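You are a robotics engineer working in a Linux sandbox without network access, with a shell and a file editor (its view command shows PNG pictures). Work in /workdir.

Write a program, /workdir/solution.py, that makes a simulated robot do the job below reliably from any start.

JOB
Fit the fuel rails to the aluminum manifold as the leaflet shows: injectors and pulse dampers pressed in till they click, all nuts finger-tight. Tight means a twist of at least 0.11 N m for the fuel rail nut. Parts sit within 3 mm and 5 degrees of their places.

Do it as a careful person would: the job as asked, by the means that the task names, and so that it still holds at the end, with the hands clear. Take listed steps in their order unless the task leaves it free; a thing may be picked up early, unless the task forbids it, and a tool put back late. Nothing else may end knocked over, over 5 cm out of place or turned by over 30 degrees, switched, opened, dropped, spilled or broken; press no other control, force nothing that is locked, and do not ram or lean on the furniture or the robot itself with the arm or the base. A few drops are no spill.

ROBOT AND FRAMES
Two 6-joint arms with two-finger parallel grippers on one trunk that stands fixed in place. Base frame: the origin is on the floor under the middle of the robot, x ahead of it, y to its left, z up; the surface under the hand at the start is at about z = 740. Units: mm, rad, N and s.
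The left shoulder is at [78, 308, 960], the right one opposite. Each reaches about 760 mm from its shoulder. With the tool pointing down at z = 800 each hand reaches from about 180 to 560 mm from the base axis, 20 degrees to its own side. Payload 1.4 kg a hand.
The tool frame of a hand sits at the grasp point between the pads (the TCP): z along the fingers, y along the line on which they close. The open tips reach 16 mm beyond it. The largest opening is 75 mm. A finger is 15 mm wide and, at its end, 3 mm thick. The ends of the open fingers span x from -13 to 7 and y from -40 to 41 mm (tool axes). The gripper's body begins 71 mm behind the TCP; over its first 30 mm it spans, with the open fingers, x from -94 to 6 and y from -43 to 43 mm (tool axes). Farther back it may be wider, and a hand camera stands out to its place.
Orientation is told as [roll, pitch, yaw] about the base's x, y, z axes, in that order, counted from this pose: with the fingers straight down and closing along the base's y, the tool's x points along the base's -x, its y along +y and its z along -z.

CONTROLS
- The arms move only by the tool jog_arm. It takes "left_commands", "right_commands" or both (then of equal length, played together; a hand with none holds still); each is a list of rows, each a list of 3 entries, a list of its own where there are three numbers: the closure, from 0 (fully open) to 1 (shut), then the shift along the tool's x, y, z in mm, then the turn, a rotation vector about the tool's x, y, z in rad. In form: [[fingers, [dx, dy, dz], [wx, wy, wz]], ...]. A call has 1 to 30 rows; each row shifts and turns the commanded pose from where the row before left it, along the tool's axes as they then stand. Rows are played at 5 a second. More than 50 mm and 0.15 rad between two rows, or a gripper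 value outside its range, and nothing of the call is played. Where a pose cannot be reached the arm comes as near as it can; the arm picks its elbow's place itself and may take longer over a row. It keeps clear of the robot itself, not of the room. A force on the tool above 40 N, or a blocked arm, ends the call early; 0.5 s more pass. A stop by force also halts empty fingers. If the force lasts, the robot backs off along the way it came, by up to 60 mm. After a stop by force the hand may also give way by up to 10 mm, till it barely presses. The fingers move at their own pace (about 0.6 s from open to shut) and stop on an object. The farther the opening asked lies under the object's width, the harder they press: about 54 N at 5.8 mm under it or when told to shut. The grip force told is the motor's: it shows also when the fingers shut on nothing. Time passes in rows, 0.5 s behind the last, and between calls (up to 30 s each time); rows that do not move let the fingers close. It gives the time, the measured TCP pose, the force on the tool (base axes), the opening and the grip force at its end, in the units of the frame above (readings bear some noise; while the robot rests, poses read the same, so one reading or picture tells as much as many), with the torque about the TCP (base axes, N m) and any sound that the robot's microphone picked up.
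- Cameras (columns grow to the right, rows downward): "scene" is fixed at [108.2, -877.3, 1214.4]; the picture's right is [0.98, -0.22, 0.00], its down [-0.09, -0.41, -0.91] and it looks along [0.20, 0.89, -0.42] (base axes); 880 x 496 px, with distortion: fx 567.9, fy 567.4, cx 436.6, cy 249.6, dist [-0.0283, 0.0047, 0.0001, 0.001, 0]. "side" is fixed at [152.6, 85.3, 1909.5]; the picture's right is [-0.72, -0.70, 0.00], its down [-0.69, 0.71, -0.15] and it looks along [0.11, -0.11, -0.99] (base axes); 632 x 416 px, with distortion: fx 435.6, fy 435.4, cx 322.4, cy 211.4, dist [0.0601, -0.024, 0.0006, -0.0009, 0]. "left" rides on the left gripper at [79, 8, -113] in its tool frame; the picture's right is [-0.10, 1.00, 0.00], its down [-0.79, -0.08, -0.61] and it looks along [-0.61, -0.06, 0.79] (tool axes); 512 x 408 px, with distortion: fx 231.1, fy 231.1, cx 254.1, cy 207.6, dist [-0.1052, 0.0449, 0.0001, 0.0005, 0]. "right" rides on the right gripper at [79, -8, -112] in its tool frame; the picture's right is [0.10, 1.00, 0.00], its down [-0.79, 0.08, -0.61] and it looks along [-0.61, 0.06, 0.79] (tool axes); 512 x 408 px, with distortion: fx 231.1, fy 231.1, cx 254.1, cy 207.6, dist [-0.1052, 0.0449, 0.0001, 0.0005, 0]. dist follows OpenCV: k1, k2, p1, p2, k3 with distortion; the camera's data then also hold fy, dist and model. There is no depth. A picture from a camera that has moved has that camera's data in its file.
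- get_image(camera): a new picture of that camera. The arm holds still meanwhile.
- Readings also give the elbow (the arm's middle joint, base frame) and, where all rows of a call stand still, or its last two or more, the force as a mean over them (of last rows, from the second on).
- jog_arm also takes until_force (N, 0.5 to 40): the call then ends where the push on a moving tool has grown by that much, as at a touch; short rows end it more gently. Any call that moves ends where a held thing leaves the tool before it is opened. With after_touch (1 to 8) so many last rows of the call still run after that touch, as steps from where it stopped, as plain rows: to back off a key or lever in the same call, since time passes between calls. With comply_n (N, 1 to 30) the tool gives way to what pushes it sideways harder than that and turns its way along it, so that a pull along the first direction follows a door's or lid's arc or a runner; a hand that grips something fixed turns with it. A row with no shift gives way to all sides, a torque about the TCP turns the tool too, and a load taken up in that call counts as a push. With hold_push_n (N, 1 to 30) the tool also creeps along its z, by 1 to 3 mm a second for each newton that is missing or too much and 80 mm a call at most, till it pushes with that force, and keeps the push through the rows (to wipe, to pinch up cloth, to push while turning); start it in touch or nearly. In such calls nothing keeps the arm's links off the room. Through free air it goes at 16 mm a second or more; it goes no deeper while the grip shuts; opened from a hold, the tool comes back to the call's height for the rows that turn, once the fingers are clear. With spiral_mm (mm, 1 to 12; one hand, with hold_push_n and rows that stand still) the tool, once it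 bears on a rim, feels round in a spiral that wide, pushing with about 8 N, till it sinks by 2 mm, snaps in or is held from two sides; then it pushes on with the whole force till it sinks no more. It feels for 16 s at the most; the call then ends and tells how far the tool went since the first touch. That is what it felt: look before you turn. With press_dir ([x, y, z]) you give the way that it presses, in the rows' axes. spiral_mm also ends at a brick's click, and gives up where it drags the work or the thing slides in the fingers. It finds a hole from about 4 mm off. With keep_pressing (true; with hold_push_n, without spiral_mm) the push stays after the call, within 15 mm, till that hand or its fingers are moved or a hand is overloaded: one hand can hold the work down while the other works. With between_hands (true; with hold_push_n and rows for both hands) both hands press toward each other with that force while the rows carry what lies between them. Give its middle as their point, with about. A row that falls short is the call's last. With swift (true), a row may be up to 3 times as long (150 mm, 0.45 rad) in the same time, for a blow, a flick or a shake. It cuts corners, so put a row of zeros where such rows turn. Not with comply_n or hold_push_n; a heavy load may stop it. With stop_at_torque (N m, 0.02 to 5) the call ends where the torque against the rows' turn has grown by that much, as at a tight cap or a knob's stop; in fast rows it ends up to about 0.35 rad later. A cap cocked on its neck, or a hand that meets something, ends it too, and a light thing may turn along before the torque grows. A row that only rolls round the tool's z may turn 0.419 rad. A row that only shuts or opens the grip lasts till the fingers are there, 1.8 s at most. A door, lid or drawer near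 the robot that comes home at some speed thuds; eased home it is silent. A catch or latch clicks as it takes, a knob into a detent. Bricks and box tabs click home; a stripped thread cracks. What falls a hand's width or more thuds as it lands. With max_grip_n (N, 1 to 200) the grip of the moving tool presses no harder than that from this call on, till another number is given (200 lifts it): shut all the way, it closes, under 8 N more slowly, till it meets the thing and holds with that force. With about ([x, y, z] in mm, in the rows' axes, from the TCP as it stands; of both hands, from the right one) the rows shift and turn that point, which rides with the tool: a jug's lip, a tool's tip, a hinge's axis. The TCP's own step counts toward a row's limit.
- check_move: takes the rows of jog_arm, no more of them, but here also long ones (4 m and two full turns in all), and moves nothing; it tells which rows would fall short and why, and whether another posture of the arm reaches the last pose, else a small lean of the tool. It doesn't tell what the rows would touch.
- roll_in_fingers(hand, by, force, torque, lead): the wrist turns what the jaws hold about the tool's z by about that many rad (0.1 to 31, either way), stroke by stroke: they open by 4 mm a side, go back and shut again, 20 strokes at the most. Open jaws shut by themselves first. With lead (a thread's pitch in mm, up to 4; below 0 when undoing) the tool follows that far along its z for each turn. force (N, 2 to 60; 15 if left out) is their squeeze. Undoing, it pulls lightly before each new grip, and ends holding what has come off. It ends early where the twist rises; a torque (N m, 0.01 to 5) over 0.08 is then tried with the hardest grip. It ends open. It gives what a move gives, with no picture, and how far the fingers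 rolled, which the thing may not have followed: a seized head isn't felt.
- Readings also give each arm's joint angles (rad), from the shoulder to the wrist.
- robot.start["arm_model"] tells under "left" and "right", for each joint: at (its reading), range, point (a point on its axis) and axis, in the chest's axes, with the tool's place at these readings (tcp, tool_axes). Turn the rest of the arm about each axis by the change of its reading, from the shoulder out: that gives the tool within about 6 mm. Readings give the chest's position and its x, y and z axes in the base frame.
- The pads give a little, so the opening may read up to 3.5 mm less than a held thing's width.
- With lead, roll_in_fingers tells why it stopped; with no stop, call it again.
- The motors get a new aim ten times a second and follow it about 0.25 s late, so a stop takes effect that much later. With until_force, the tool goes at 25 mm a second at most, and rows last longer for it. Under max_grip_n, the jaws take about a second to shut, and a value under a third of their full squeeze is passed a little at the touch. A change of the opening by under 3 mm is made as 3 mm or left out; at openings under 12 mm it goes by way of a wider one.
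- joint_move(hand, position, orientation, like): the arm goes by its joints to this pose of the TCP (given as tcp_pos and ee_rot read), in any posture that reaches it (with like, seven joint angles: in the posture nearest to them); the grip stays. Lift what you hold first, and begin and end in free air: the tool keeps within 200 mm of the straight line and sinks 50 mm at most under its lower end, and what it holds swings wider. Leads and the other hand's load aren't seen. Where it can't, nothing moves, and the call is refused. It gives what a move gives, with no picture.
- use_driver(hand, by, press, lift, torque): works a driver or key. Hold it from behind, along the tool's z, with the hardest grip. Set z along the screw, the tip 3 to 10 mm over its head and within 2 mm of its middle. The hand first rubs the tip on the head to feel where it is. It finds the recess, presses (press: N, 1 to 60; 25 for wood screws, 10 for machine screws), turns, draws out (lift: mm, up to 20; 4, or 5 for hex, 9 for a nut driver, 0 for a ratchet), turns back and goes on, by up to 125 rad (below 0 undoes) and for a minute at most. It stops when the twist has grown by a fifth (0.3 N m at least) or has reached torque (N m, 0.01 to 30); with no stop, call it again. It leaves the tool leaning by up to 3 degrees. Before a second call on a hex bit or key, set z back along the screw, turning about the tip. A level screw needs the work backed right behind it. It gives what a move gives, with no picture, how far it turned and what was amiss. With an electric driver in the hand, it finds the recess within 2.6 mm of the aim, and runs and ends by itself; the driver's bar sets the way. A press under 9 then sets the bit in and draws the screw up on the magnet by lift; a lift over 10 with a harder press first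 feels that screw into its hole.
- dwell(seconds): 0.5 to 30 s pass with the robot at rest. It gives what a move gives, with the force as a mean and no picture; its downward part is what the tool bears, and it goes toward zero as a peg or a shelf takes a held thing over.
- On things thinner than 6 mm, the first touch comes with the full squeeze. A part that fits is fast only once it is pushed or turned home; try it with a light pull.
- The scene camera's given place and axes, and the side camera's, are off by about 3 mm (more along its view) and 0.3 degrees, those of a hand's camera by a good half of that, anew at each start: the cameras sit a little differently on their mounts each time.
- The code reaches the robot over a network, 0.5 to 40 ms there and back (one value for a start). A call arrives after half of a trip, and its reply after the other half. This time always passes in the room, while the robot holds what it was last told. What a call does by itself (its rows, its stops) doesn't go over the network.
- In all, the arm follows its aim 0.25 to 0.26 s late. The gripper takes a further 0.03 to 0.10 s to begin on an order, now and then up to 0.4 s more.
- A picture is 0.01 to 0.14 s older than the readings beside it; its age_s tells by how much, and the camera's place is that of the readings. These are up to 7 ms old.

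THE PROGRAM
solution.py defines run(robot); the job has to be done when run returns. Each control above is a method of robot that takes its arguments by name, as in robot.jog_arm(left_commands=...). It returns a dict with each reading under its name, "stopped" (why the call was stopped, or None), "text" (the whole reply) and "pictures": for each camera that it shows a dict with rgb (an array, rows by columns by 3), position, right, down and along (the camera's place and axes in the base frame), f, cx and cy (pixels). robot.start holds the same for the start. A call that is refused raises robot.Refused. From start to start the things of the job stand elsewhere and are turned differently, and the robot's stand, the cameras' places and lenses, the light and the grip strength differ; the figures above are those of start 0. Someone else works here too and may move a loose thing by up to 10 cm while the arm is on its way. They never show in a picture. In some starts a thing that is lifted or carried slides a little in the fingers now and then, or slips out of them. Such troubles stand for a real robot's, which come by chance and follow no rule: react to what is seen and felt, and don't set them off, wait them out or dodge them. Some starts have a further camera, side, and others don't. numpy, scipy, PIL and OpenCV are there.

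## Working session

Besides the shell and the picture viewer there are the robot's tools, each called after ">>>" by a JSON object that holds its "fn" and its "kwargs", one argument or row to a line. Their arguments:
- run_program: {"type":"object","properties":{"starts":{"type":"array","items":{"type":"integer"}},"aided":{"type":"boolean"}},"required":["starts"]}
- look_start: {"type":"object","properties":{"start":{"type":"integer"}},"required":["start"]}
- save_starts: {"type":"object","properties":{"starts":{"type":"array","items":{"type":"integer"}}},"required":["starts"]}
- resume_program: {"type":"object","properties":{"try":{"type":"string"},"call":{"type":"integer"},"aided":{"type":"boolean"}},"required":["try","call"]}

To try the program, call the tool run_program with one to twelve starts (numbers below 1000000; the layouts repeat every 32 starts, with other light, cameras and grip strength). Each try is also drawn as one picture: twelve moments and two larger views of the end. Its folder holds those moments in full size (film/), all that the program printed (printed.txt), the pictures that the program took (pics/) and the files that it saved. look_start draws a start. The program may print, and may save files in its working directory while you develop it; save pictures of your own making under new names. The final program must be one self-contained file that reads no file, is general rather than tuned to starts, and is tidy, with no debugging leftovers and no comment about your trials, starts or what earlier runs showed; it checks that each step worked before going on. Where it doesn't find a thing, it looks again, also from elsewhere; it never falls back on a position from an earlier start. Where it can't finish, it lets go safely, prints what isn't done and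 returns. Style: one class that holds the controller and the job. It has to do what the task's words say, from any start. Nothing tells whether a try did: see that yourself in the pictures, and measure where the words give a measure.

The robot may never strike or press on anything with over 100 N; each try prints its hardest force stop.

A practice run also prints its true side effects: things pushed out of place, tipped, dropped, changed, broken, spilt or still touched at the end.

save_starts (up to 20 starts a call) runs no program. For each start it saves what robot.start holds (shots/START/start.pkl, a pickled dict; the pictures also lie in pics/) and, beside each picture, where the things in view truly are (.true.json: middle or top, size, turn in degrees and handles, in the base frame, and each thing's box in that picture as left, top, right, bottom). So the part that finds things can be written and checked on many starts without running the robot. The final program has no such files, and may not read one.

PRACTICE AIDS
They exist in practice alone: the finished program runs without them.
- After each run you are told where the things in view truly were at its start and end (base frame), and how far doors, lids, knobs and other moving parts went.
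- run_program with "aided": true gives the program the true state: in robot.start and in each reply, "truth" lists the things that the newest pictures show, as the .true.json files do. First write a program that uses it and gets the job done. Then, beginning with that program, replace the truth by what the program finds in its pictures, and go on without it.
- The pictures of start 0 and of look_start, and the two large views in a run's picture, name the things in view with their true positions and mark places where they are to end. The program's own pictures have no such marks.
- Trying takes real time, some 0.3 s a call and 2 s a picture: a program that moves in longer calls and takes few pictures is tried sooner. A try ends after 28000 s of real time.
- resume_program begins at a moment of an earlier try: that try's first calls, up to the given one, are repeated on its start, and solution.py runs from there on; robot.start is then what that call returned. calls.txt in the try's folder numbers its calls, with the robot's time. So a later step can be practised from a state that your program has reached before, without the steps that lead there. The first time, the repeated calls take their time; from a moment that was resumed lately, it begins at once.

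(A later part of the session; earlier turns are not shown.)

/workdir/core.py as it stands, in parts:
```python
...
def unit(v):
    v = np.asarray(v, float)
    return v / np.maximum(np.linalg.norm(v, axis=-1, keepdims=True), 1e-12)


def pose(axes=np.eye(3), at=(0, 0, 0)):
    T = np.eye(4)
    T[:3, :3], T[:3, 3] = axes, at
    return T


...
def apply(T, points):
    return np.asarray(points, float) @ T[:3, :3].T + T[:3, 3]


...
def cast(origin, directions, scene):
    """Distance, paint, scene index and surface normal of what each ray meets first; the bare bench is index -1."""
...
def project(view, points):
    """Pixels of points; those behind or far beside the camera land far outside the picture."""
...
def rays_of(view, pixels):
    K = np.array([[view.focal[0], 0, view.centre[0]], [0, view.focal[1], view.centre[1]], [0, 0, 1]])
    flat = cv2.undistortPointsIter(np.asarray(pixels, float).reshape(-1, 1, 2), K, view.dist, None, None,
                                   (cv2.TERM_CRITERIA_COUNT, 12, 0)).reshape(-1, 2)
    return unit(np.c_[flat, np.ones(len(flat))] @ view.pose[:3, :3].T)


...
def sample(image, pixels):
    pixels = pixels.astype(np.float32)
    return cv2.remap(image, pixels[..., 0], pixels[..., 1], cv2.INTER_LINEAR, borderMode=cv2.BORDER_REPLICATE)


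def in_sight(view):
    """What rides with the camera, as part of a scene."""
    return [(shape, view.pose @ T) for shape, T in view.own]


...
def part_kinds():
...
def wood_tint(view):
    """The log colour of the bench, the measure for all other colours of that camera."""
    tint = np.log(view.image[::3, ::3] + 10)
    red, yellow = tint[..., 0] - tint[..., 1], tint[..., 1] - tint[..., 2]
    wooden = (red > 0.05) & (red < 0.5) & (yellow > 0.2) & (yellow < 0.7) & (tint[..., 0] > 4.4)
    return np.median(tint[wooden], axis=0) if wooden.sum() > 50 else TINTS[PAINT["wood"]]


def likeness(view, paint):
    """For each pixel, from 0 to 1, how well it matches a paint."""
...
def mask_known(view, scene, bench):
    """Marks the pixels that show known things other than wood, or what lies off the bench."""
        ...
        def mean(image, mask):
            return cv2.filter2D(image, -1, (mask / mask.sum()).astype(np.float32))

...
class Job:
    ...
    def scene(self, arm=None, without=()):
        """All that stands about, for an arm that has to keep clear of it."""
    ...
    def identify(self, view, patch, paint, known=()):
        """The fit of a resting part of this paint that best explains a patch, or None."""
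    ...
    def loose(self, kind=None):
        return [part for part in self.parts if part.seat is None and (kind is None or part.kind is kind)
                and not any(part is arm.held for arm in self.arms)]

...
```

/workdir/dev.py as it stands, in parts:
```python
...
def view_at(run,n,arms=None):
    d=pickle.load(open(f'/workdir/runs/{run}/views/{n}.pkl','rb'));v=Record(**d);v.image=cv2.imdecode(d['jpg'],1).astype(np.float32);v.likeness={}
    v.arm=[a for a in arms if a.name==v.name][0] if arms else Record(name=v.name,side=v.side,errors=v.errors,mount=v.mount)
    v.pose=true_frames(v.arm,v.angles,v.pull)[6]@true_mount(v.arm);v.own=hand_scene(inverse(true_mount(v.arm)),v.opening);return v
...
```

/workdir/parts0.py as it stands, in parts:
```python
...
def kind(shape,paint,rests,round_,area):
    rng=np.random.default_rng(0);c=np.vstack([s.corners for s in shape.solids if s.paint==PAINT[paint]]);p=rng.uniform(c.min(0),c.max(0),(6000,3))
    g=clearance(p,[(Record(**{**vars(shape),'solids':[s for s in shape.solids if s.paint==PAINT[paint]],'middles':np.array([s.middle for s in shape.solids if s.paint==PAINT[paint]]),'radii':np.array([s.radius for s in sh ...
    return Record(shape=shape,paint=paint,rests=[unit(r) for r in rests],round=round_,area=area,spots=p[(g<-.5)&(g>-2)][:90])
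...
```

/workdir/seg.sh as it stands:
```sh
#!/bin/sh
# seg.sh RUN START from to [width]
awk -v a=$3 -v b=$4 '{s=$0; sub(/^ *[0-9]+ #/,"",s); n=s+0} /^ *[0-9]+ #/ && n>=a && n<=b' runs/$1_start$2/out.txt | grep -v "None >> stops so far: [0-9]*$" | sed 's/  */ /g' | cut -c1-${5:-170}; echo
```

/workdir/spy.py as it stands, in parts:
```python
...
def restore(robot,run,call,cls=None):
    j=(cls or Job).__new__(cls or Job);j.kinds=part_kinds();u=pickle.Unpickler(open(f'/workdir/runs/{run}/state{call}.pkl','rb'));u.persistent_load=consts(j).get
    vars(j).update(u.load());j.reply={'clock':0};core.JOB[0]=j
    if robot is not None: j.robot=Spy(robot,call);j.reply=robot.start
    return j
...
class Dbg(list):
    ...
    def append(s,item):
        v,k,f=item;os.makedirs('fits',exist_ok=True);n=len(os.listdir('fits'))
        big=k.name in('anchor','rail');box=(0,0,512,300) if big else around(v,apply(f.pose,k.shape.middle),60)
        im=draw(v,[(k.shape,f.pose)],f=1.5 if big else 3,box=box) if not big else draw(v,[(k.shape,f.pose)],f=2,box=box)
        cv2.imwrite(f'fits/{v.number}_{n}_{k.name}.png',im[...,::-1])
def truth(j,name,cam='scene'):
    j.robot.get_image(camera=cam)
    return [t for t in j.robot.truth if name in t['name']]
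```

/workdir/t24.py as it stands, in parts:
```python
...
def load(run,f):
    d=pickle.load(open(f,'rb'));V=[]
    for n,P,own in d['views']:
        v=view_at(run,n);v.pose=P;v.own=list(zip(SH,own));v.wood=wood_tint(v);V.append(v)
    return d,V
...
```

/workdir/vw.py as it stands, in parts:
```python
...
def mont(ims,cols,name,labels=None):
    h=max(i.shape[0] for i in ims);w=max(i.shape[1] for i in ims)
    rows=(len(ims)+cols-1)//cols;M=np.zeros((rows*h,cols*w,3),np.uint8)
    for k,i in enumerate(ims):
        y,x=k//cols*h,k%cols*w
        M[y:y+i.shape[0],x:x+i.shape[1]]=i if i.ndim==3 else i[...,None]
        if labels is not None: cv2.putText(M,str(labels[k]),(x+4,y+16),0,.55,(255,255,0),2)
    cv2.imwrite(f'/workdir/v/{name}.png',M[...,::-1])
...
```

```bash
cd /workdir && python3 - <<'EOF'
import pickle,glob,re,os
for run in sorted(glob.glob('runs/037_start*')):
    S={}
    for f in sorted(glob.glob(run+'/truth*.pkl'),key=lambda f:int(re.findall(r'truth(\d+)',f)[0])):
        d=pickle.load(open(f,'rb'))
        for t in d['truth'] or []:
            if 'damper' in t['name']: S.setdefault((tuple(t['centre']),t['tilt']),re.findall(r'truth(\d+)',f)[0])
    print(run[14:],list(S.items())[:4])
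T=pickle.load(open('truth.pkl','rb'));print(type(T),len(T));print(T[14] if not isinstance(T,dict) or 14 in T else list(T)[:3])
EOF
grep -h "damper" runs/037_start*/out.txt | grep -v PLAN | grep "up \|INSP" | head -60
```

```text
14 []
16 []
17 []
20 []
21 []
25 []
27 [(((553.0, -308.0, 755.0), 90), '150'), (((552.0, -308.0, 767.0), 90), '172'), (((314.0, -98.0, 767.0), 89), '175'), (((313.0, -94.0, 766.0), 90), '192')]
28 []
3 []
30 []
31 []
7 []
<class 'dict'> 32
[{'name': 'rail spacer', 'centre': [469.0, -76.0, 758.0], 'size': [15.0, 15.0, 37.0], 'yaw': -105.0, 'tilt': 0, 'foot_top_z': [740.0, 777.0], 'box': [136, 208, 152, 227]}, {'name': 'rail spacer', 'centre': [565.0, -371.0, 758.0], 'size': [15.0, 15.0, 37.0], 'yaw': 180.0, 'tilt': 0, 'foot_top_z': [740.0, 777.0], 'box': [30, 248, 50, 265]}, {'name': 'rail spacer', 'centre': [403.0, -211.0, 758.0], 'size': [15.0, 15.0, 37.0], 'yaw': -30.0, 'tilt': 0, 'foot_top_z': [740.0, 777.0], 'box': [50, 184, 68, 202]}, {'name': 'rail spacer', 'centre': [529.0, -333.0, 758.0], 'size': [15.0, 15.0, 37.0], 'yaw': 80.0, 'tilt': 0, 'foot_top_z': [740.0, 777.0], 'box': [34, 236, 55, 253]}, {'name': 'fuel rail', 'centre': [364.0, 389.0, 761.0], 'size': [261.0, 45.0, 42.0], 'yaw': -80.0, 'tilt': 0, 'foot_top_z': [740.0, 782.0], 'box': [331, 124, 517, 184]}, {'name': 'fuel rail', 'centre': [380.0, -53.0, 761.0], 'size': [261.0, 45.0, 42.0], 'yaw': -90.0, 'tilt': 0, 'foot_top_z': [740.0, 782.0], 'box': [66, 162, 217, 197]}, {'name': 'fuel injector', 'centre': [477.0, 295.0, 749.0], 'size': [30.0, 19.0, 64.0], 'yaw': 77.0, 'tilt': 92, 'foot_top_z': [737.0, 760.0], 'box': [340, 191, 351, 206]}, {'name': 'fuel injector', 'centre': [350.0, 126.0, 749.0], 'size': [30.0, 19.0, 64.0], 'yaw': 179.0, 'tilt': 92, 'foot_top_z': [737.0, 760.0], 'box':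 [223, 134, 265, 157]}, {'name': 'fuel injector', 'centre': [372.0, 210.0, 749.0], 'size': [30.0, 19.0, 64.0], 'yaw': -11.0, 'tilt': 92, 'foot_top_z': [737.0, 760.0], 'box': [279, 146, 322, 166]}, {'name': 'fuel injector', 'centre': [685.0, 136.0, 749.0], 'size': [30.0, 19.0, 64.0], 'yaw': -135.0, 'tilt': 92, 'foot_top_z': [737.0, 760.0], 'box': [255, 273, 276, 289]}, {'name': 'fuel injector', 'centre': [569.0, 510.0, 749.0], 'size': [30.0, 19.0, 64.0], 'yaw': 64.0, 'tilt': 92, 'foot_top_z': [737.0, 760.0], 'box': [424, 225, 454, 249]}, {'name': 'fuel injector', 'centre': [706.0, 246.0, 749.0], 'size': [30.0, 19.0, 64.0], 'yaw': 17.0, 'tilt': 92, 'foot_top_z': [737.0, 760.0]}, {'name': 'fuel rail nut', 'centre': [695.0, -211.0, 745.0], 'size': [16.0, 16.0, 11.0], 'yaw': -156.0, 'tilt': 0, 'foot_top_z': [740.0, 751.0]}, {'name': 'fuel rail nut', 'centre': [483.0, -174.0, 761.0], 'size': [16.0, 16.0, 11.0], 'yaw': -77.0, 'tilt': 0, 'foot_top_z': [756.0, 767.0], 'box': [95, 222, 106, 231]}, {'name': 'fuel rail nut', 'centre': [550.0, -102.0, 761.0], 'size': [16.0, 16.0, 11.0], 'yaw': 41.0, 'tilt': 0, 'foot_top_z': [756.0, 767.0]}, {'name': 'fuel rail nut', 'centre': [613.0, -315.0, 745.0], 'size': [16.0, 16.0, 11.0], 'yaw': 169.0, 'tilt': 0, 'foot_top_z': [740.0, 751.0], 'box': [73, 261, 80, 268]}]
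  damper [ 649. -206.  755.] up -0.0 m 0.58 w 0.50 
  damper [ 411. -364.  754.] up 1.0 m 0.74 w 0.59 
 163 #80 INSP damper [ 661.66 -209.95  755.1 ] -0.0 0.58
 168 #82 INSP damper [ 409.92 -364.57  740.96] 1.0 0.69
  damper [ 657. -306.  753.] up 1.0 m 0.80 w 0.56 
  damper [ 384. -468.  754.] up 1.0 m 0.75 w 0.61 
 203 #92 INSP damper [ 658.26 -304.45  739.77] 1.0 0.57
 209 #94 INSP damper [ 385.95 -467.31  739.35] 1.0 0.74
  damper [ 470. -222.  769.] up 1.0 m 0.70 w 0.70 
  damper [ 461. -442.  754.] up 1.0 m 0.85 w 0.64 
 222 #103 INSP damper [ 476.96 -203.4   740.21] 1.0 0.32
 230 #105 INSP damper [ 470.64 -220.55  783.45] -1.0 0.52
 235 #107 INSP damper [ 469.73 -220.81  782.97] -1.0 0.64
 240 #109 INSP damper [ 464.07 -443.71  739.8 ] 1.0 0.79
  damper [ 482. -540.  753.] up 1.0 m 0.82 w 0.82 
  damper [ 208. -460.  754.] up 1.0 m 0.70 w 1.01 
 223 #102 INSP damper [ 207.56 -459.76  740.28] 1.0 0.76
 234 #106 INSP damper [ 478.89 -540.38  739.28] 1.0 0.82
  damper [ 462. -399.  754.] up 1.0 m 0.80 w 0.67 
  damper [ 606. -301.  754.] up 1.0 m 0.84 w 0.54 
 204 #94 INSP damper [ 607.19 -300.51  740.07] 1.0 0.77
 212 #98 INSP damper [ 462.45 -400.32  740.62] 1.0 0.87
  damper [ 577. -197.  754.] up 1.0 m 0.89 w 0.55 
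  damper [ 483. -506.  754.] up 1.0 m 0.88 w 0.75 
 220 #100 INSP damper [ 577.51 -197.05  740.3 ] 1.0 0.73
 238 #108 INSP damper [ 480.51 -504.28  739.98] 1.0 0.79
  damper [ 285. -303.  754.] up 1.0 m 0.96 w 0.86 
  damper [ 552. -316.  756.] up -0.0 m 0.81 w 1.17 
 207 #100 INSP damper [ 538.46 -316.01  754.87] -0.0 0.87
 213 #102 INSP damper [ 537.41 -315.87  755.09] -0.0 0.85
 221 #105 INSP damper [ 537.89 -317.21  754.87] -0.0 0.84
 231 #111 INSP damper [ 287.58 -301.57  739.86] 1.0 0.81
  damper [ 353. -388.  754.] up 1.0 m 0.88 w 0.78 
  damper [ 621. -343.  754.] up 1.0 m 0.81 w 0.76 
 233 #108 INSP damper [ 618.04 -346.13  739.75] 1.0 0.8
 262 #116 INSP damper [ 355.59 -387.42  740.11] 1.0 0.55
  damper [ 366. -174.  753.] up -1.0 m 0.82 w 0.75 
  damper [ 201. -334.  754.] up 1.0 m 0.53 w 0.49 
 190 #88 INSP damper [ 363.9  -177.56  740.39] 1.0 0.6
 197 #90 INSP damper [ 364.64 -177.19  740.25] 1.0 0.52
 204 #92 INSP damper [ 363.63 -178.05  740.1 ] 1.0 0.52
 239 #105 INSP damper [ 200.87 -334.71  739.94] 1.0 0.47
  damper [ 263. -497.  754.] up 1.0 m 0.88 w 0.66 
  damper [ 243. -376.  754.] up 1.0 m 0.54 w 0.43 
 222 #100 INSP damper [ 263.62 -497.58  741.28] 1.0 0.86
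 242 #107 INSP damper [ 245.27 -377.    741.35] 1.0 0.9
  damper [ 539. -338.  755.] up 0.0 m 0.71 w 0.57 
  damper [ 667. -281.  755.] up 0.0 m 0.51 w 0.36 
 186 #85 INSP damper [ 661.48 -276.17  739.44] 1.0 0.48
 194 #88 INSP damper [ 663.49 -282.14  739.91] 1.0 0.18
 200 #90 INSP damper [ 660.19 -277.64  739.59] 1.0 0.46
 203 #92 INSP damper [ 537.75 -324.85  755.78] 0.0 0.73
 212 #95 INSP damper [ 537.82 -325.22  755.63] 0.0 0.41
 217 #97 INSP damper [ 538.03 -324.57  755.06] -0.0 0.75
  damper [ 499. -184.  754.] up 1.0 m 0.73 w 0.64 
  damper [ 528. -297.  754.] up 1.0 m 0.88 w 0.71 
 209 #99 INSP damper [ 527.99 -297.85  740.08] 1.0 0.81
 228 #106 INSP damper [ 499.67 -184.78  739.87] 1.0 0.71
```

```bash
cd /workdir && cat > t26.py <<'EOF'
from spy import *
import glob,multiprocessing as mp
core.log=lambda *a:0
def cls(t): return 0 if t<30 else 1 if t>150 else 2
R=pickle.load(open('brass37.pkl','rb'));J={}
def setup(r):
    if r['run'] not in J:
        j=J[r['run']]=restore(None,r['run'],r['st']);j.parts=[p for p in j.parts if p.kind.paint!='brass']
    j=J[r['run']];j.manifold=r['manifold'];j.boards=[(b,T) for (b,_),T in zip(j.boards,r['boards'])]
    v=view_at(r['run'],r['n']);v.wood=wood_tint(v);mask_known(v,j.scene(without=j.loose()),j.bench);return j,v
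def one(r):
    j,v=setup(r);f=j.identify(v,r['patch'],'brass')
    if not f: return None
    el=unit(v.pose[:3,3]-r['patch'].spot)[2]
    return dict(el=el,fits=[dict(kind=g.kind.name,pose=g.pose,c=cls(np.degrees(np.arccos(np.clip(g.pose[2,2],-1,1)))),misfit=g.misfit,merit=g.merit,score=g.score,count=g.count,visible=g.visible,mid=apply(g.pose,g.kind.shape.middle)) for g in [f,*f.rivals]])
if __name__=='__main__':
    rnd=np.random.default_rng(0)
    S=[r for r in R if r['patch'].scale>1.1 or r['t']['tilt']>30 or rnd.random()<.3]
    F=mp.Pool(2).map(one,S,8);pickle.dump([(r,f) for r,f in zip(S,F)],open('brass37f.pkl','wb'))
EOF
time python3 t26.py; cat > t27.py <<'EOF'
import pickle,numpy as np,collections
def cls(t): return 0 if t<30 else 1 if t>150 else 2
D=pickle.load(open('brass37f.pkl','rb'))
for near in (0,1):
    C=np.zeros((3,5),int)
    for r,f in D:
        if (r['patch'].scale>1.1)!=near or 'nut' not in r['t']['name']: continue
        g=f and f['fits'][0]
        C[cls(r['t']['tilt']),4 if not g else 3 if g['kind']!='nut' else g['c']]+=1
    print(C)
for lo,hi in((0,.4),(.4,.5),(.5,.6),(.6,.75),(.75,1)):
    C=np.zeros((3,5),int)
    for r,f in D:
        if r['patch'].scale<1.1 or 'nut' not in r['t']['name'] or not f or not lo<=f['el']<hi: continue
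        g=f['fits'][0];C[cls(r['t']['tilt']),3 if g['kind']!='nut' else g['c']]+=1
    print(lo,hi,C.tolist())
EOF
python3 t27.py
```

```text
[[71  2  4  0  0]
 [ 0  0  0  0  0]
 [ 3  0  5  0  0]]
[[98  3  2  1  0]
 [ 2  7  0  4  0]
 [10  1 61  4  1]]
0 0.4 [[5, 0, 0, 1, 0], [0, 0, 0, 0, 0], [1, 0, 2, 1, 0]]
0.4 0.5 [[35, 1, 2, 0, 0], [2, 4, 0, 0, 0], [5, 0, 18, 0, 0]]
0.5 0.6 [[25, 0, 0, 0, 0], [0, 2, 0, 1, 0], [1, 0, 15, 1, 0]]
0.6 0.75 [[23, 0, 0, 0, 0], [0, 1, 0, 2, 0], [1, 1, 12, 1, 0]]
0.75 1 [[10, 2, 0, 0, 0], [0, 0, 0, 1, 0], [2, 0, 14, 1, 0]]
real	1m2.038s
user	1m57.727s
sys	0m1.077s
```

```bash
cd /workdir && cat > t28.py <<'EOF'
from t26 import *
D=pickle.load(open('brass37f.pkl','rb'));ims=[];L=[];K=part_kinds()
for r,f in D:
    if r['patch'].scale<1.1 or 'nut' not in r['t']['name'] or not f: continue
    g=f['fits'][0];c=cls(r['t']['tilt'])
    if g['kind']=='nut' and g['c']==c: continue
    v=view_at(r['run'],r['n']);w=int(20*r['patch'].scale);x,y=r['patch'].middle.astype(int);x=np.clip(x,w,511-w);y=np.clip(y,w,407-w)
    im=cv2.resize(u8(v)[y-w:y+w,x-w:x+w],(170,170),interpolation=cv2.INTER_CUBIC);ims.append(im)
    h=[h for h in f['fits'] if h['kind']=='nut' and h['c']==c]
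    L.append(f"{r['run'][9:]}:{r['n']} {c}>{g['kind'][0]}{g['c']}");print(L[-1],r['t']['tilt'],np.array([f['el'],g['misfit'],g['merit'],*((h[0]['misfit'],h[0]['merit']) if h else ())]),(g['mid']+r['off']-r['t']['centre']).round(),h and (h[0]['mid']+r['off']-r['t']['centre']).round())
mont(ims,7,'a',L)
EOF
python3 t28.py
```

```text
14:97 0>n2 0 [0.41 0.64 0.55 0.62 0.17] [-1.  4.  2.] [  8. -10.   0.]
16:83 2>n0 99 [0.46 1.48 0.32 1.49 0.34] [ 4.  2. -2.] [-1. -0.  0.]
16:88 2>n0 99 [0.46 1.64 0.33 1.67 0.32] [ 3.  2. -2.] [-1.  0.  0.]
20:94 2>n0 102 [0.39 0.96 0.49 0.93 0.36] [ 20. -25.  -2.] [ 12. -15.  -0.]
20:106 2>d0 102 [0.59 0.84 0.03 1.05 0.21] [-32.   5.  22.] [ 1. -1. -1.]
20:114 2>n0 102 [0.76 1.25 0.41 1.27 0.28] [ 4. -1. -3.] [ 3. -1. -1.]
20:124 2>d0 102 [0.64 1.91 0.09 2.15 0.35] [ 7. 24. 21.] [-0. 18. 15.]
20:126 2>d2 102 [0.39 1.64 0.06 1.87 0.14] [1. 3. 7.] [-0. 31. 15.]
20:128 2>n0 102 [0.45 1.17 0.5  1.16 0.46] [ 16. -21.  -2.] [-0. 16. 16.]
20:132 2>n0 102 [0.51 1.23 0.05 1.33 0.04] [15. -4. -3.] [ 7. -2. -1.]
20:147 2>d2 93 [1.   1.4  0.03 1.46 0.12] [-10.  -6.   7.] [ 5. -6. -1.]
20:282 2>n0 102 [0.88 0.98 0.51 1.01 0.41] [ 4. -0. -3.] [ 2.  0. -1.]
25:102 0>n2 0 [0.44 0.76 0.34 0.75 0.32] [-2.  2.  2.] [ 4. -3.  0.]
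27:96 0>n1 0 [0.49 0.95 0.18 1.17 0.17] [-1.  1.  0.] [-2.  2.  0.]
27:131 2>n0 93 [0.64 0.79 0.48 0.82 0.43] [ 1.  4. -2.] [ 2. -0. -1.]
28:93 1>d2 180 [0.55 1.98 0.04 2.27 0.35] [-10.   5.  10.] [ 3. -1.  0.]
28:100 1>d2 180 [0.7  1.6  0.06 2.35 0.26] [ -6. -12.  10.] [ 3. -1.  0.]
28:106 1>d2 180 [0.66 2.13 0.02 2.54 0.42] [ 0. 10. 10.] [ 3. -2.  0.]
28:121 1>d2 180 [0.96 2.54 0.02 2.76 0.31] [ 1. -3. 10.] [ 1. -0.  1.]
3:99 0>d2 0 [0.33 0.72 0.  ] [ -8. -20.  10.] []
3:99 2>n0 99 [0.45 1.24 0.41 1.22 0.33] [ 7.  2. -2.] [4. 1. 0.]
3:103 2>n0 99 [0.45 1.22 0.37 1.2  0.25] [-22.   0.  15.] [1. 1. 0.]
3:126 2>n1 99 [0.62 1.61 0.45 1.89 0.14] [-1. -1. -1.] [ 2. -0.  0.]
30:89 0>n1 0 [1.   1.74 0.63 1.7  0.39] [ 2. -0.  0.] [ 3. -0.  0.]
30:91 1>n0 180 [0.47 1.01 0.5  1.06 0.47] [4. 4. 1.] [3. 3. 1.]
30:96 1>n0 180 [0.46 1.   0.43 1.02 0.39] [4. 4. 1.] [ 2. -0.  0.]
30:104 0>n1 0 [0.99 1.43 0.57 1.38 0.45] [1. 0. 0.] [1. 1. 0.]
```

View /workdir/v/a.png

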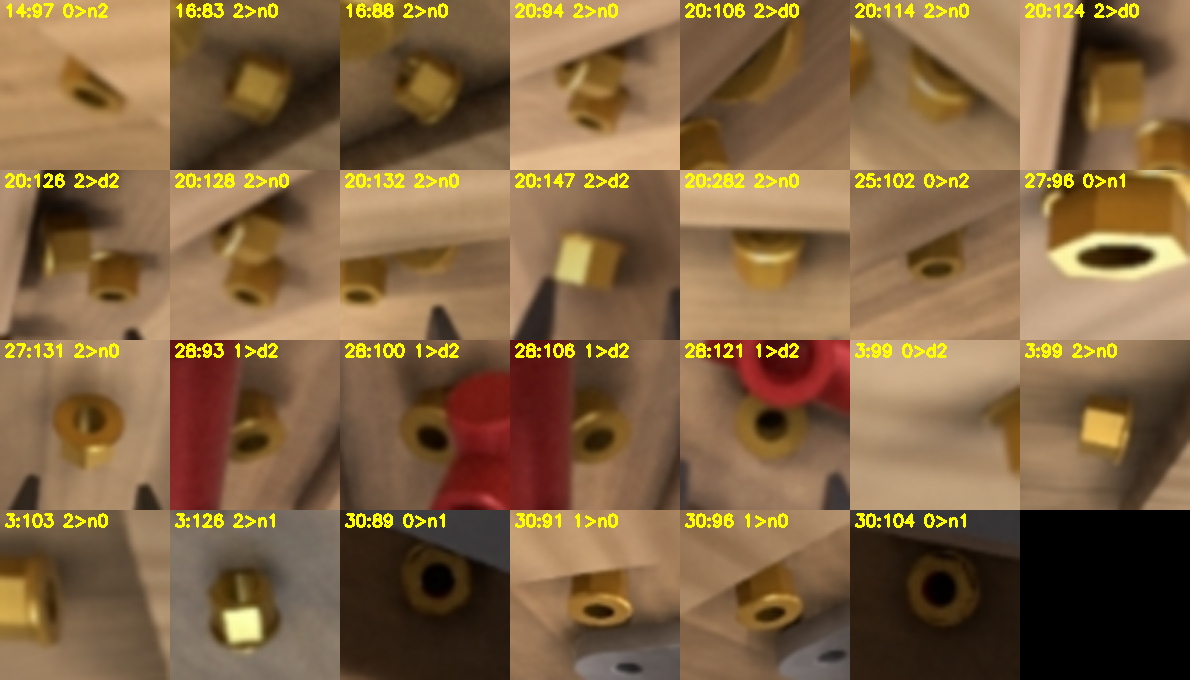

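```bash
cd /workdir && grep -h -B3 "shut" runs/037_start*/out.txt runs/036_start*/out.txt | grep -A2 "confirm nut" | grep shut | awk '{print $4,$5}' | sort -k2,2n -k1,1n | awk '{a[$2]=a[$2]" "$1} END{for(k in a) print k":"a[k]}'
cat > t29.py <<'EOF'
from t26 import *
D=pickle.load(open('brass37f.pkl','rb'));K=part_kinds()
def feats(rf):
    r,f=rf
    if not f: return rf
    j,v=setup(r);scene=j.scene(without=j.loose());tint=np.log(v.image+10)
    for g in f['fits']:
        sh=K[g['kind']].shape;u=project(v,apply(g['pose'],sh.corners));lo,hi=np.maximum(u.min(0),0),np.minimum(u.max(0),v.size-1)
        st=max(.7,np.sqrt(np.prod(np.maximum(hi-lo,1))/1500))
        W=np.stack(np.meshgrid(*[np.arange(a,b+st,st) for a,b in zip(lo,hi)]),-1).reshape(-1,2)
        _,paint,owner,_=cast(v.pose[:3,3],rays_of(v,W),[(sh,g['pose']),*scene,*in_sight(v)])
        L=np.log(sample(v.image,W[None])[0]+10).mean(1);b=(owner==0)&(paint==PAINT['brass']);h=(owner==0)&(paint==PAINT['hole'])
        ref=np.median(L[b]) if b.sum() else 0
        g['holeshare']=h.sum()/max(b.sum()+h.sum(),1);g['dark']=ref-np.median(L[h]) if h.sum()>3 else np.nan
        g['stray']=(L[b]<ref-.45).mean() if b.sum() else 0
        lk=sample(likeness(v,'brass'),r['patch'].pixels[None].astype(float))[0]
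        g['cover']=(cast(v.pose[:3,3],rays_of(v,r['patch'].pixels),[(sh,g['pose'])])[2]==0).mean()
    return rf
if __name__=='__main__':
    D=mp.Pool(2).map(feats,D,8);pickle.dump(D,open('brass37g.pkl','wb'))
    for tc in (0,1,2):
        for hc in (0,1,2):
            x=[min((g for g in f['fits'] if g['kind']=='nut' and g['c']==hc),key=lambda g:g['misfit']-.6*g['merit'],default=None) for r,f in D if f and cls(r['t']['tilt'])==tc and r['patch'].scale>1.1 and 'nut' in r['t']['name']]
            x=[g for g in x if g]
            print(tc,hc,len(x),*[f"{k} {np.nanpercentile([g[k] for g in x],[10,50,90])}" for k in('dark','holeshare','stray','cover','merit')])
EOF
time python3 t29.py
```

```text
14.6: 15.5
16.2: 12.4 15.0 15.4 15.4 15.4 15.4 15.5 15.5 15.5 16.1 16.2 16.5
15.7: 12.4 12.6
14.2: 12.5 12.5 12.6 12.7 12.8 14.0 14.1 14.2 14.3 14.9 15.1 15.1 15.1 15.2 15.2 15.5 16.6
0 0 103 dark [0.05 0.6  0.76] holeshare [0.06 0.08 0.15] stray [0.   0.03 0.1 ] cover [0.92 0.98 1.  ] merit [0.31 0.56 0.64]
0 1 103 dark [-0.28  0.32  0.8 ] holeshare [0.07 0.08 0.15] stray [0.02 0.05 0.1 ] cover [0.9  0.96 1.  ] merit [0.27 0.44 0.59]
0 2 103 dark [-0.05  0.08  0.28] holeshare [0.02 0.1  0.13] stray [0.05 0.09 0.2 ] cover [0.88 0.98 1.  ] merit [0.21 0.4  0.51]
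1 0 13 dark [-0.1   0.47  0.64] holeshare [0.07 0.08 0.1 ] stray [0.01 0.08 0.14] cover [0.92 0.96 1.  ] merit [0.27 0.43 0.5 ]
1 1 13 dark [0.55 0.72 0.97] holeshare [0.07 0.08 0.11] stray [0.   0.06 0.11] cover [0.94 1.   1.  ] merit [0.27 0.47 0.63]
1 2 13 dark [-0.26  0.03  0.29] holeshare [0.02 0.1  0.13] stray [0.06 0.12 0.19] cover [0.85 0.94 1.  ] merit [0.3  0.38 0.46]
2 0 75 dark [-0.38 -0.15  0.04] holeshare [0.07 0.1  0.18] stray [0.   0.07 0.18] cover [0.8  0.96 1.  ] merit [0.17 0.36 0.51]
2 1 75 dark [-0.4  -0.12  0.03] holeshare [0.07 0.1  0.17] stray [0.   0.06 0.19] cover [0.84 0.94 1.  ] merit [0.12 0.38 0.53]
2 2 76 dark [-0.24  0.21  0.64] holeshare [0.   0.04 0.12] stray [0.   0.04 0.17] cover [0.88 0.96 1.  ] merit [0.26 0.54 0.7 ]
real	0m24.691s
user	0m45.215s
sys	0m1.299s
```

```bash
cd /workdir && cat > t30.py <<'EOF'
import pickle,numpy as np,collections
from scipy.optimize import minimize
np.set_printoptions(precision=2,suppress=True,linewidth=170)
def cls(t): return 0 if t<30 else 1 if t>150 else 2
D=[(r,f) for r,f in pickle.load(open('brass37g.pkl','rb')) if f and 'nut' in r['t']['name'] and r['patch'].scale>.8]
def X(g):
    d=0 if np.isnan(g['dark']) else (np.clip(g['dark'],0,.6)-.25)*min(g['holeshare']/.06,1)
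    return [g['misfit'],g['merit'],np.log(g['merit']+.05),d*(g['c']!=2),d*(g['c']==2),g['stray'],g['c']==1,g['c']==2,g['kind']=='damper']
S=[(np.array([X(g) for g in f['fits']],float),np.array([g['kind']=='nut' and g['c']==cls(r['t']['tilt']) for g in f['fits']]),r,f) for r,f in D]
S=[s for s in S if s[1].any()]
def run(mask,w0=None):
    mask=np.array(mask,float)
    def loss(w):
        w=w*mask;return sum(-np.log(.99*np.exp(x@w-(x@w).max())[y].max()/sum(np.exp(x@w-(x@w).max())[[ (g['kind'],g['c'])==k for g in f['fits']]].max() for k in {(g['kind'],g['c']) for g in f['fits']})+.003) for x,y,r,f in S)+.003*w@w
    w=minimize(loss,np.array([-8,5,0,5,2,0,-1,-1,0.]),method='BFGS',options=dict(maxiter=30)).x*mask if w0 is None else np.array(w0)
    C=np.zeros((3,4),int);bad=[]
    for x,y,r,f in S:
        g=f['fits'][(x@w).argmax()];C[cls(r['t']['tilt']),3 if g['kind']!='nut' else g['c']]+=1
        if not y[(x@w).argmax()]: bad.append(f"{r['run'][9:]}:{r['n']}({(x@w).max()-(x@w)[y].max():.1f})")
    print(w,round(loss(w),1),C.tolist(),*bad)
run([1]*9);run([1,0,1,1,1,0,1,1,0]);run([1,1,0,1,1,0,1,1,0]);run([0,0,1,1,1,0,1,1,0])
EOF
time python3 t30.py
```

```text
[-33.74  -2.43   6.01  13.74   5.78  -8.99  -0.53   0.31 -17.67] 37.7 [[124, 2, 3, 0], [1, 12, 0, 0], [0, 1, 76, 0]] 14:86(0.7) 14:97(7.1) 25:102(1.7) 27:96(11.1) 28:100(0.1) 3:126(10.0) 30:89(0.2)
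[-18.9    0.     9.23  15.49   1.13   0.    -1.28   0.2    0.  ] 43.2 [[123, 2, 4, 0], [1, 12, 0, 0], [2, 1, 74, 0]] 14:86(2.4) 14:97(12.7) 17:105(0.3) 20:94(1.2) 20:96(0.1) 25:102(2.2) 27:96(7.7) 28:100(1.6) 3:126(8.6) 30:89(1.9)
[-8.4  16.53  0.   10.83  0.8   0.   -1.84  0.02  0.  ] 50.4 [[122, 3, 4, 0], [5, 8, 0, 0], [5, 0, 71, 1]] 14:86(1.8) 14:97(8.7) 17:96(1.3) 17:105(1.3) 20:94(1.4) 20:96(0.4) 20:98(0.4) 20:126(0.8) 20:128(0.2) 25:102(1.4) 25:110(0.5) 27:96(3.3) 28:100(2.0) 28:104(0.6) 28:121(0.4) 3:126(2.8) 30:89(1.7) 30:93(0.3)
[-0.    0.    7.5  13.    1.78  0.   -2.1  -0.33  0.  ] 48.7 [[120, 2, 7, 0], [6, 7, 0, 0], [6, 0, 71, 0]] 14:86(2.3) 14:97(10.3) 17:105(1.0) 17:183(0.2) 20:94(2.1) 20:96(1.5) 20:98(0.9) 20:128(0.4) 21:96(1.5) 25:102(1.4) 25:110(1.1) 27:96(0.3) 27:96(1.9) 28:100(2.5) 28:104(1.0) 28:121(0.2) 3:99(0.2) 3:126(1.1) 30:89(1.1) 30:93(1.1) 30:110(0.7)
real	0m13.987s
user	0m13.816s
sys	0m0.058s
```

```bash
cd /workdir && grep -h "PLAN\|RANGE" runs/037_start*/out.txt runs/036_start*/out.txt | grep -B1 RANGE | grep -v "^--" | paste - - | sed 's/.*PLAN//; s/[0-9]* #[0-9]* RANGE//' | sed 's/\[ *\([-0-9]*\) *\([-0-9]*\)\] t0/\1,\2/' | awk '{print $3,$2,$NF}' | sort -V | awk '{a[$1]=a[$1]" "$3} END{for(k in a) print k":"a[k]}' | sort -V | tr -d ']'; ./seg.sh 037 14 0 2000 150 | grep -v "settle\|sweep\|drift" | grep -A14 "PLAN damper" | head -60
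```

```text
l0: 180. 180. 60. 180.
l1: 180. 60.
l3: 180.
l4: 180.
l12: 180. 180. 180.
l30: 120.
l33: 120.
l34: 120. 180.
l35: 120. 120.
l39: 60.
l41: 60. 60.
l45: 120. 120. 120. 120. 120. 120. 60. 60. 120. 120. 120. 120. 60. 120. 60. 60. 60. 60. 120. 60. 60.
l46: 60. 60. 60. 60. 60.
l49: 60. 60.
l50: 40. 60. 15. 15. 15.
l51: 60.
l52: 60.
l56: 20. 20.
l57: 60. 60. 25. 25. 25.
l58: 40. 60. 60.
l59: 60.
l64: 60.
l65: 60.
l66: 120. 20. 20. 20. 60. 15. 15. 15. 60. 20. 60.
l67: 120. 60. 10. 10. 10.
```

```bash
cd /workdir && grep -h "PLAN\|RANGE" runs/037_start{17,20,21,25,30}/out.txt | grep -B1 "RANGE.* [12][05]\.\]\|RANGE.* 10\.\]" | grep -v "^--" | paste - - | cut -c1-120 | awk 'NR%2' ; cat seg.sh; grep -n "damper\|MISHAP" runs/037_start14/out.txt | cut -c1-170 | head -30
```

```text
 304 #145 PLAN 6.1 r@seat[490 -40] t0 l66 w14.8	 304 #145 RANGE [285.  15.]
 304 #145 PLAN 11.0 r@seat[490 -40] t0 l66 w14.8	 304 #145 RANGE [285.  15.]
 334 #163 PLAN 4.7 r@seat[ 492 -143] t0 l57 w14.8	 334 #163 RANGE [145.  25.]
 334 #163 PLAN 7.0 r@seat[ 492 -143] t0 l57 w14.8	 334 #163 RANGE [145.  25.]
 612 #312 PLAN 7.6 r@seat[492 -53] t0 l56 w15.6	 612 #312 RANGE [150.  20.]
 261 #128 PLAN 12.6 r@seat[488   1] t0 l67 w14.9	 261 #128 RANGE [290.  10.]
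 282 #136 PLAN 6.9 r@seat[490  -3] t0 l50 w14.8	 282 #136 RANGE [155.  15.]
 282 #136 PLAN 12.9 r@seat[490  -3] t0 l50 w14.8	 282 #136 RANGE [155.  15.]
 284 #134 PLAN 8.5 r@seat[486 -95] t0 l66 w15.5	 284 #134 RANGE [285.  20.]
#!/bin/sh
# seg.sh RUN START from to [width]
awk -v a=$3 -v b=$4 '{s=$0; sub(/^ *[0-9]+ #/,"",s); n=s+0} /^ *[0-9]+ #/ && n>=a && n<=b' runs/$1_start$2/out.txt | grep -v "None >> stops so far: [0-9]*$" | sed 's/  */ /g' | cut -c1-${5:-170}; echo
65:  damper [ 649. -206.  755.] up -0.0 m 0.58 w 0.50 
70:  damper [ 411. -364.  754.] up 1.0 m 0.74 w 0.59 
81: 163 #80 INSP damper [ 661.66 -209.95  755.1 ] -0.0 0.58
82: 168 #82 INSP damper [ 409.92 -364.57  740.96] 1.0 0.69
90: 212 #97 MISHAP fetch the part isn't where it was
115: 308 #149 MISHAP fetch no part is within reach
153: 456 #227 MISHAP fetch no part is within reach
192: 609 #307 MISHAP fetch no part is within reach
241: 788 #408 MISHAP fetch no part is within reach
285: 956 #498 MISHAP fetch no part is within reach
329:1101 #587 MISHAP fetch no part is within reach
369:1256 #671 MISHAP fetch no part is within reach
415:1444 #766 MISHAP fetch no part is within reach
```

```bash
cd /workdir && grep -n "^def \|^[A-Z_]* = " src/a_geometry.py src/b_arm.py | cut -c1-190; grep -n "def clearance" -A22 src/a_geometry.py; grep -n "def room_for" -A28 src/b_arm.py; sed -n 83,116p runs/037_start14/out.txt | grep -v "settle\|drift" | cut -c1-170 | head -20; cat t7.py
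```

```text
src/a_geometry.py:19:def unit(v):
src/a_geometry.py:24:def pose(axes=np.eye(3), at=(0, 0, 0)):
src/a_geometry.py:30:def shift(*at):
src/a_geometry.py:34:def turn(vector, about=(0, 0, 0)):
src/a_geometry.py:40:def turn_of(T):
src/a_geometry.py:44:def inverse(T):
src/a_geometry.py:48:def apply(T, points):
src/a_geometry.py:52:def apply_all(poses, points):
src/a_geometry.py:57:def nudged(T, step):
src/a_geometry.py:62:def difference(A, B):
src/a_geometry.py:67:def angle_between(a, b):
src/a_geometry.py:71:def swing(a, b, about=(0, 0, 0)):
src/a_geometry.py:79:def wrap(angle):
src/a_geometry.py:83:def heading(v):
src/a_geometry.py:91:PAINTS = {
src/a_geometry.py:97:PAINT = {name: index for index, name in enumerate(PAINTS)}
src/a_geometry.py:100:def solid(paint, points):
src/a_geometry.py:116:def lathe(paint, profile, place=np.eye(4), sides=24):
src/a_geometry.py:123:def rod(paint, radius, low, high, place=np.eye(4), sides=24):
src/a_geometry.py:127:def slab(paint, half_x, half_y, low, high, corner=0.0, place=np.eye(4)):
src/a_geometry.py:134:def body(solids, spacing=2.0):
src/a_geometry.py:155:def cast(origin, directions, scene):
src/a_geometry.py:183:def clearance(points, scene, horizon=40.0):
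src/b_arm.py:7:SIDES = {"left": 1, "right": -1}
src/b_arm.py:8:JOINTS = [(2, (0, 0, 0)), (1, (20, 0, 0)), (1, (0, 0, 264)), (1, (245, 0, 60)), (0, (0, 0, -74)), (2, (0, 0, 0))]
src/b_arm.py:9:FINGERS_DOWN = pose(np.diag([-1.0, 1.0, -1.0]))
src/b_arm.py:10:FLANGE = shift(-44, 0, -166.3) @ FINGERS_DOWN
src/b_arm.py:11:LOWEST = np.array([-2.4, -1.2, -1.1, -3.0, -1.5, -2.03])
src/b_arm.py:12:HIGHEST = np.array([2.4, 2.0, 1.4, -0.06, 1.5, 2.03])
src/b_arm.py:13:STRAIGHT = 1.33  # how far back the elbow turns till the arm is straight
src/b_arm.py:14:MASSES = [(1, 1.2, (0, 0, 132)), (2, 1.0, (122, 0, 30)), (3, 0.45, (0, 0, -44)), (6, 0.9, (-40, 0, -105))]
src/b_arm.py:15:JOINT_STIFFNESS = np.array([80.0, 80.0, 80.0, 20.0, 10.0, 5.0])
src/b_arm.py:16:JOINT_DELAY = np.array([0.06, 0.06, 0.06, 0.15, 0.18, 0.2])
src/b_arm.py:17:DEAD_BAND = np.array([0.0065, 0.0065, 0.007, 0.01, 0.01, 0.01])
src/b_arm.py:18:WIDEST = 75.0
src/b_arm.py:19:TRUNK_GUARD = 1.0
src/b_arm.py:20:BENCH = 740.0
src/b_arm.py:23:ARM_SPREAD = np.r_[20, 20, 10, 0.02, 0.02, 0.002, np.full(6, 0.06), 1e-5, 0.001, 0.001, 0.01, 0.01, 1e-5,
src/b_arm.py:25:USUAL_ERRORS = np.r_[np.zeros(13), 0.0009, 0.0009, 0.009, 0.009, np.zeros(13)]
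src/b_arm.py:28:def spin(axis, angles):
src/b_arm.py:38:def shoulder(side):
src/b_arm.py:42:def frames(side, angles):
src/b_arm.py:51:def forward(side, angles):
src/b_arm.py:55:def backward(side, T):
src/b_arm.py:71:def slack(arm, angles):
src/b_arm.py:84:def joint_axes(chain):
src/b_arm.py:88:def torques(chain, point, force):
src/b_arm.py:93:def weight_torques(side, angles):
src/b_arm.py:99:def joint_lag(arm, angles, ways, load=0.0):
src/b_arm.py:106:def true_base(arm, errors):
src/b_arm.py:110:def true_frames(arm, angles, pull=0.0, errors=None):
src/b_arm.py:117:def true_mount(arm, errors=None):
src/b_arm.py:121:def readings_for(arm, T, sag=True):
src/b_arm.py:127:def usual_mount(side):
src/b_arm.py:133:def tool_at(point, yaw=0.0, lean=0.0, roll=0.0):
src/b_arm.py:139:FINGER = np.array([(14.7, 6.6, -5.0, 2.8), (-4, 7.1, -20.0, 5.3), (-22, 7.7, -31.6, 10.2),
src/b_arm.py:141:PALM = body([slab("robot", 51, 43, -92, -68, place=shift(-39, 0, 0)), rod("robot", 29, -200, -90, shift(-44, 0, 0))], 8)
src/b_arm.py:142:FINGER_SHAPES = [body([solid("robot", [(x, side * y, z) for z, *xs, thick in pair for x in xs for y in (0, thick)])
src/b_arm.py:146:def hand_scene(T, opening):
src/b_arm.py:150:def finger_balls():
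src/b_arm.py:160:FINGER_BALLS = finger_balls()
src/b_arm.py:161:HAND_BALLS = np.vstack([FINGER_BALLS * [1, -1, 1, 1], FINGER_BALLS,
src/b_arm.py:165:BALL_TRAVEL = np.sign(HAND_BALLS[:, 1]) * (np.arange(len(HAND_BALLS)) < 2 * len(FINGER_BALLS)) / 2
src/b_arm.py:166:LINK_BALLS = [(1, (0, 0, z), 45) for z in (150, 210, 264)] + [
src/b_arm.py:168:LINK_SHAPES = [(1, body([rod("robot", 45, -30, 300, sides=8)], 99)),
src/b_arm.py:172:HAND_GUARD = body([lathe("robot", [(-200, 75), (-70, 75), (15, 45)], shift(-20, 0, 0), 12)], 99)
src/b_arm.py:173:TRUNK = body([slab("robot", 121, 432, 794, 857, place=shift(42, 0, 0)), rod("robot", 40, 857, 1900, shift(-53, 0, 0), 8),
src/b_arm.py:177:def arm_balls(side, chain, opening, load=np.zeros((0, 4))):
src/b_arm.py:190:def room_for(arm, angles, scene, opening, load=np.zeros((0, 4)), horizon=30.0):
183:def clearance(points, scene, horizon=40.0):
184-    """A lower bound of each point's distance from the scene, capped at the horizon."""
185-    gap = np.full(len(points), horizon)
186-    for shape, T in scene:
187-        near = np.flatnonzero(((points - apply(T, shape.middle)) ** 2).sum(1) < (shape.radius + horizon) ** 2)
188-        if not len(near):
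189-            continue
190-        local = apply(inverse(T), points[near])
191-        apart = (local ** 2).sum(1)[:, None] - 2 * local @ shape.middles.T + (shape.middles ** 2).sum(1)
192-        close = apart < (shape.radii + horizon) ** 2
193-        for k in np.flatnonzero(close.any(0)):
194-            planes, rows = shape.solids[k].planes, close[:, k]
195-            distance = (local[rows] @ planes[:, :3].T + planes[:, 3]).max(1)
196-            gap[near[rows]] = np.minimum(gap[near[rows]], distance)
197-    return gap
198-
190:def room_for(arm, angles, scene, opening, load=np.zeros((0, 4)), horizon=30.0):
191-    """The least clearance of an arm from a scene, from the bench and from the trunk, in each of these postures."""
192-    centres, radii = arm_balls(arm.side, true_frames(arm, angles), opening, load)
193-    gaps = centres[..., 2] - BENCH - radii
194-    for group in (radii < 12, radii >= 12):
195-        points = centres[..., group, :]
196-        gap = clearance(points.reshape(-1, 3), scene, horizon + radii[group].max()).reshape(points.shape[:-1])
197-        gaps[..., group] = np.minimum(gaps[..., group], gap - radii[group])
198-    told = arm_balls(arm.side, frames(arm.side, angles), opening, load)[0]
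199-    guard = clearance(told.reshape(-1, 3), [(TRUNK, np.eye(4))], 90).reshape(gaps.shape) - radii - TRUNK_GUARD
200-    return np.minimum(np.minimum(gaps, guard).min(-1), horizon)
 174 #84 INSP nut [550.47 -99.63 755.87] 1.0 0.52
 178 #86 INSP nut [ 483.33 -170.74  756.16] 1.0 0.65
 182 #88 INSP nut [ 693.31 -208.27  739.98] 1.0 0.59
 188 #90 INSP nut [ 613.91 -311.94  740.07] 1.0 0.56
 188 #90 CHECKPOINT 90 inspected
 192 #92 PLAN nut [22.35] r@[ 633 -218] t99 l25 w16.1 | r@[432 -43] t34 l42 w16.1 | l@[435 -45] t0 l45 w14.2 | l@seat[640  58] t0 l45 w14.2
 205 #95    confirm nut 0.06 [0.18] [ 4.66 -0.38  0.03]
 212 #97 MISHAP fetch the part isn't where it was
 215 #99 sweep right 11 10 11
 223 #102 sweep right 97 60 74
 225 #104 sweep right 23 14 15
 227 #106 sweep right 8 8 8
 235 #109 sweep left 424 106 125
 238 #111 sweep left 299 78 75
 242 #113 sweep left 224 54 47
 245 #115 sweep left 177 40 26
 250 #117 sweep left 151 40 49
 253 #119 sweep left 102 36 25
 256 #121 sweep left 77 23 7
 261 #123 sweep left 70 21 27
from spy import *
TR=pickle.load(open('truth.pkl','rb'))
def world(n,base=('016_start0',92)):
    "a job with the true layout n"
    j=restore(None,*base);s=pickle.load(open(f'shots/{n}/start.pkl','rb'));j.robot=Record(start=s,calls=0);lg=core.log;core.log=lambda *a:0
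    j.seats=seats();j.parts=[];j.manifold=j.bench=None;V=j.fixed_views(False);j.find_manifold(V);j.bench=j.manifold=shift(*(j.manifold[:2,3]/50).round()*50,740)
    for v in V: v.wood=wood_tint(v)
    j.find_leaflet(V);core.log=lg
    j.boards=[(b,j.manifold@shift(*b.usual,0)) for b in (RACK,TRAY)];j.parts=[]
    for t in TR[n]:
        k=j.kinds[[x for x in ('injector','spacer','nut','damper','rail') if x in t['name']][0]]
        if t['tilt']<20: T=spin(2,np.radians(t['yaw']));z=t['foot_top_z'][0]
        elif t['tilt']>160: T=spin(0,np.pi);z=t['foot_top_z'][1]
        else:
            T=set_down(k,swing(k.rests[-1].up,Z),740*Z);z=T[2,3]
            if k.name=='injector': T=spin(2,np.radians(t['yaw'])-heading(T[:3,0]))@T
        T[2,3]=z;T[:2,3]+=np.array(t['centre'][:2])-apply(T,k.shape.middle)[:2]
        j.parts.append(Record(kind=k,pose=T,seat=None,shunned=[],merit=1,worth=1))
    for i,(b,T) in enumerate(j.boards):
        for d in sorted(itertools.product(range(-30,31,6),repeat=2),key=lambda d:np.hypot(*d)):
            U=shift(*d,0)@T
            if min(clearance(apply(p.pose,p.kind.spots),[(b.shape,U)]).min() for p in j.parts if apply(p.pose,p.kind.shape.corners)[:,2].min()<741)>3: j.boards[i]=(b,U);break
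    return j
def draw_world(j,f=1.2,marks=()):
    im=np.full((int(620*f),int(1300*f),3),60,np.uint8);px=lambda p:np.int32(np.c_[650-p[:,1],760-p[:,0]]*f)
    for s,T in sorted(j.scene(),key=lambda x:-x[0].radius):
        for o in s.solids: cv2.fillConvexPoly(im,cv2.convexHull(px(apply(T,o.corners))),list(PAINTS.values())[o.paint])
    for m in marks: cv2.circle(im,tuple(map(int,px(m[None])[0])),int(45*f),(255,255,0),1)
    return im
if __name__=='__main__':
  for n in eval(sys.argv[1]):
    j=world(n);out=[];t=time.time()
    for name in sys.argv[2].split(','):
        k=j.kinds[name]
        for other in j.kinds:
            if other==name: break
            for s in j.seats[other]:
                if s.part is None:
                    p=(j.loose(j.kinds[other]) or [None])[0]
                    if p: p.pose=j.manifold@s.place;p.seat=s;s.part=p
        for s in j.seats[name]:
            if not j.loose(k): break
            (c,H),p=min(((j.plan(p,s),p) for p in j.loose(k)),key=lambda x:x[0][0])
            if not H: (c,H),p=min(((j.plan(p,s,makeshift=True),p) for p in j.loose(k)),key=lambda x:x[0][0]);out.append('m')
            out.append(f'{c:.0f}' if H else f'INF{apply(p.pose,k.shape.middle)[:2].round()}{j.seats[name].index(s) if 0 else ""}')
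            p.pose=j.manifold@s.place;p.seat=s;s.part=p
        out.append('|')
    print(n,j.manifold[:2,3],*out,f'{time.time()-t:.0f}s',flush=True)
```

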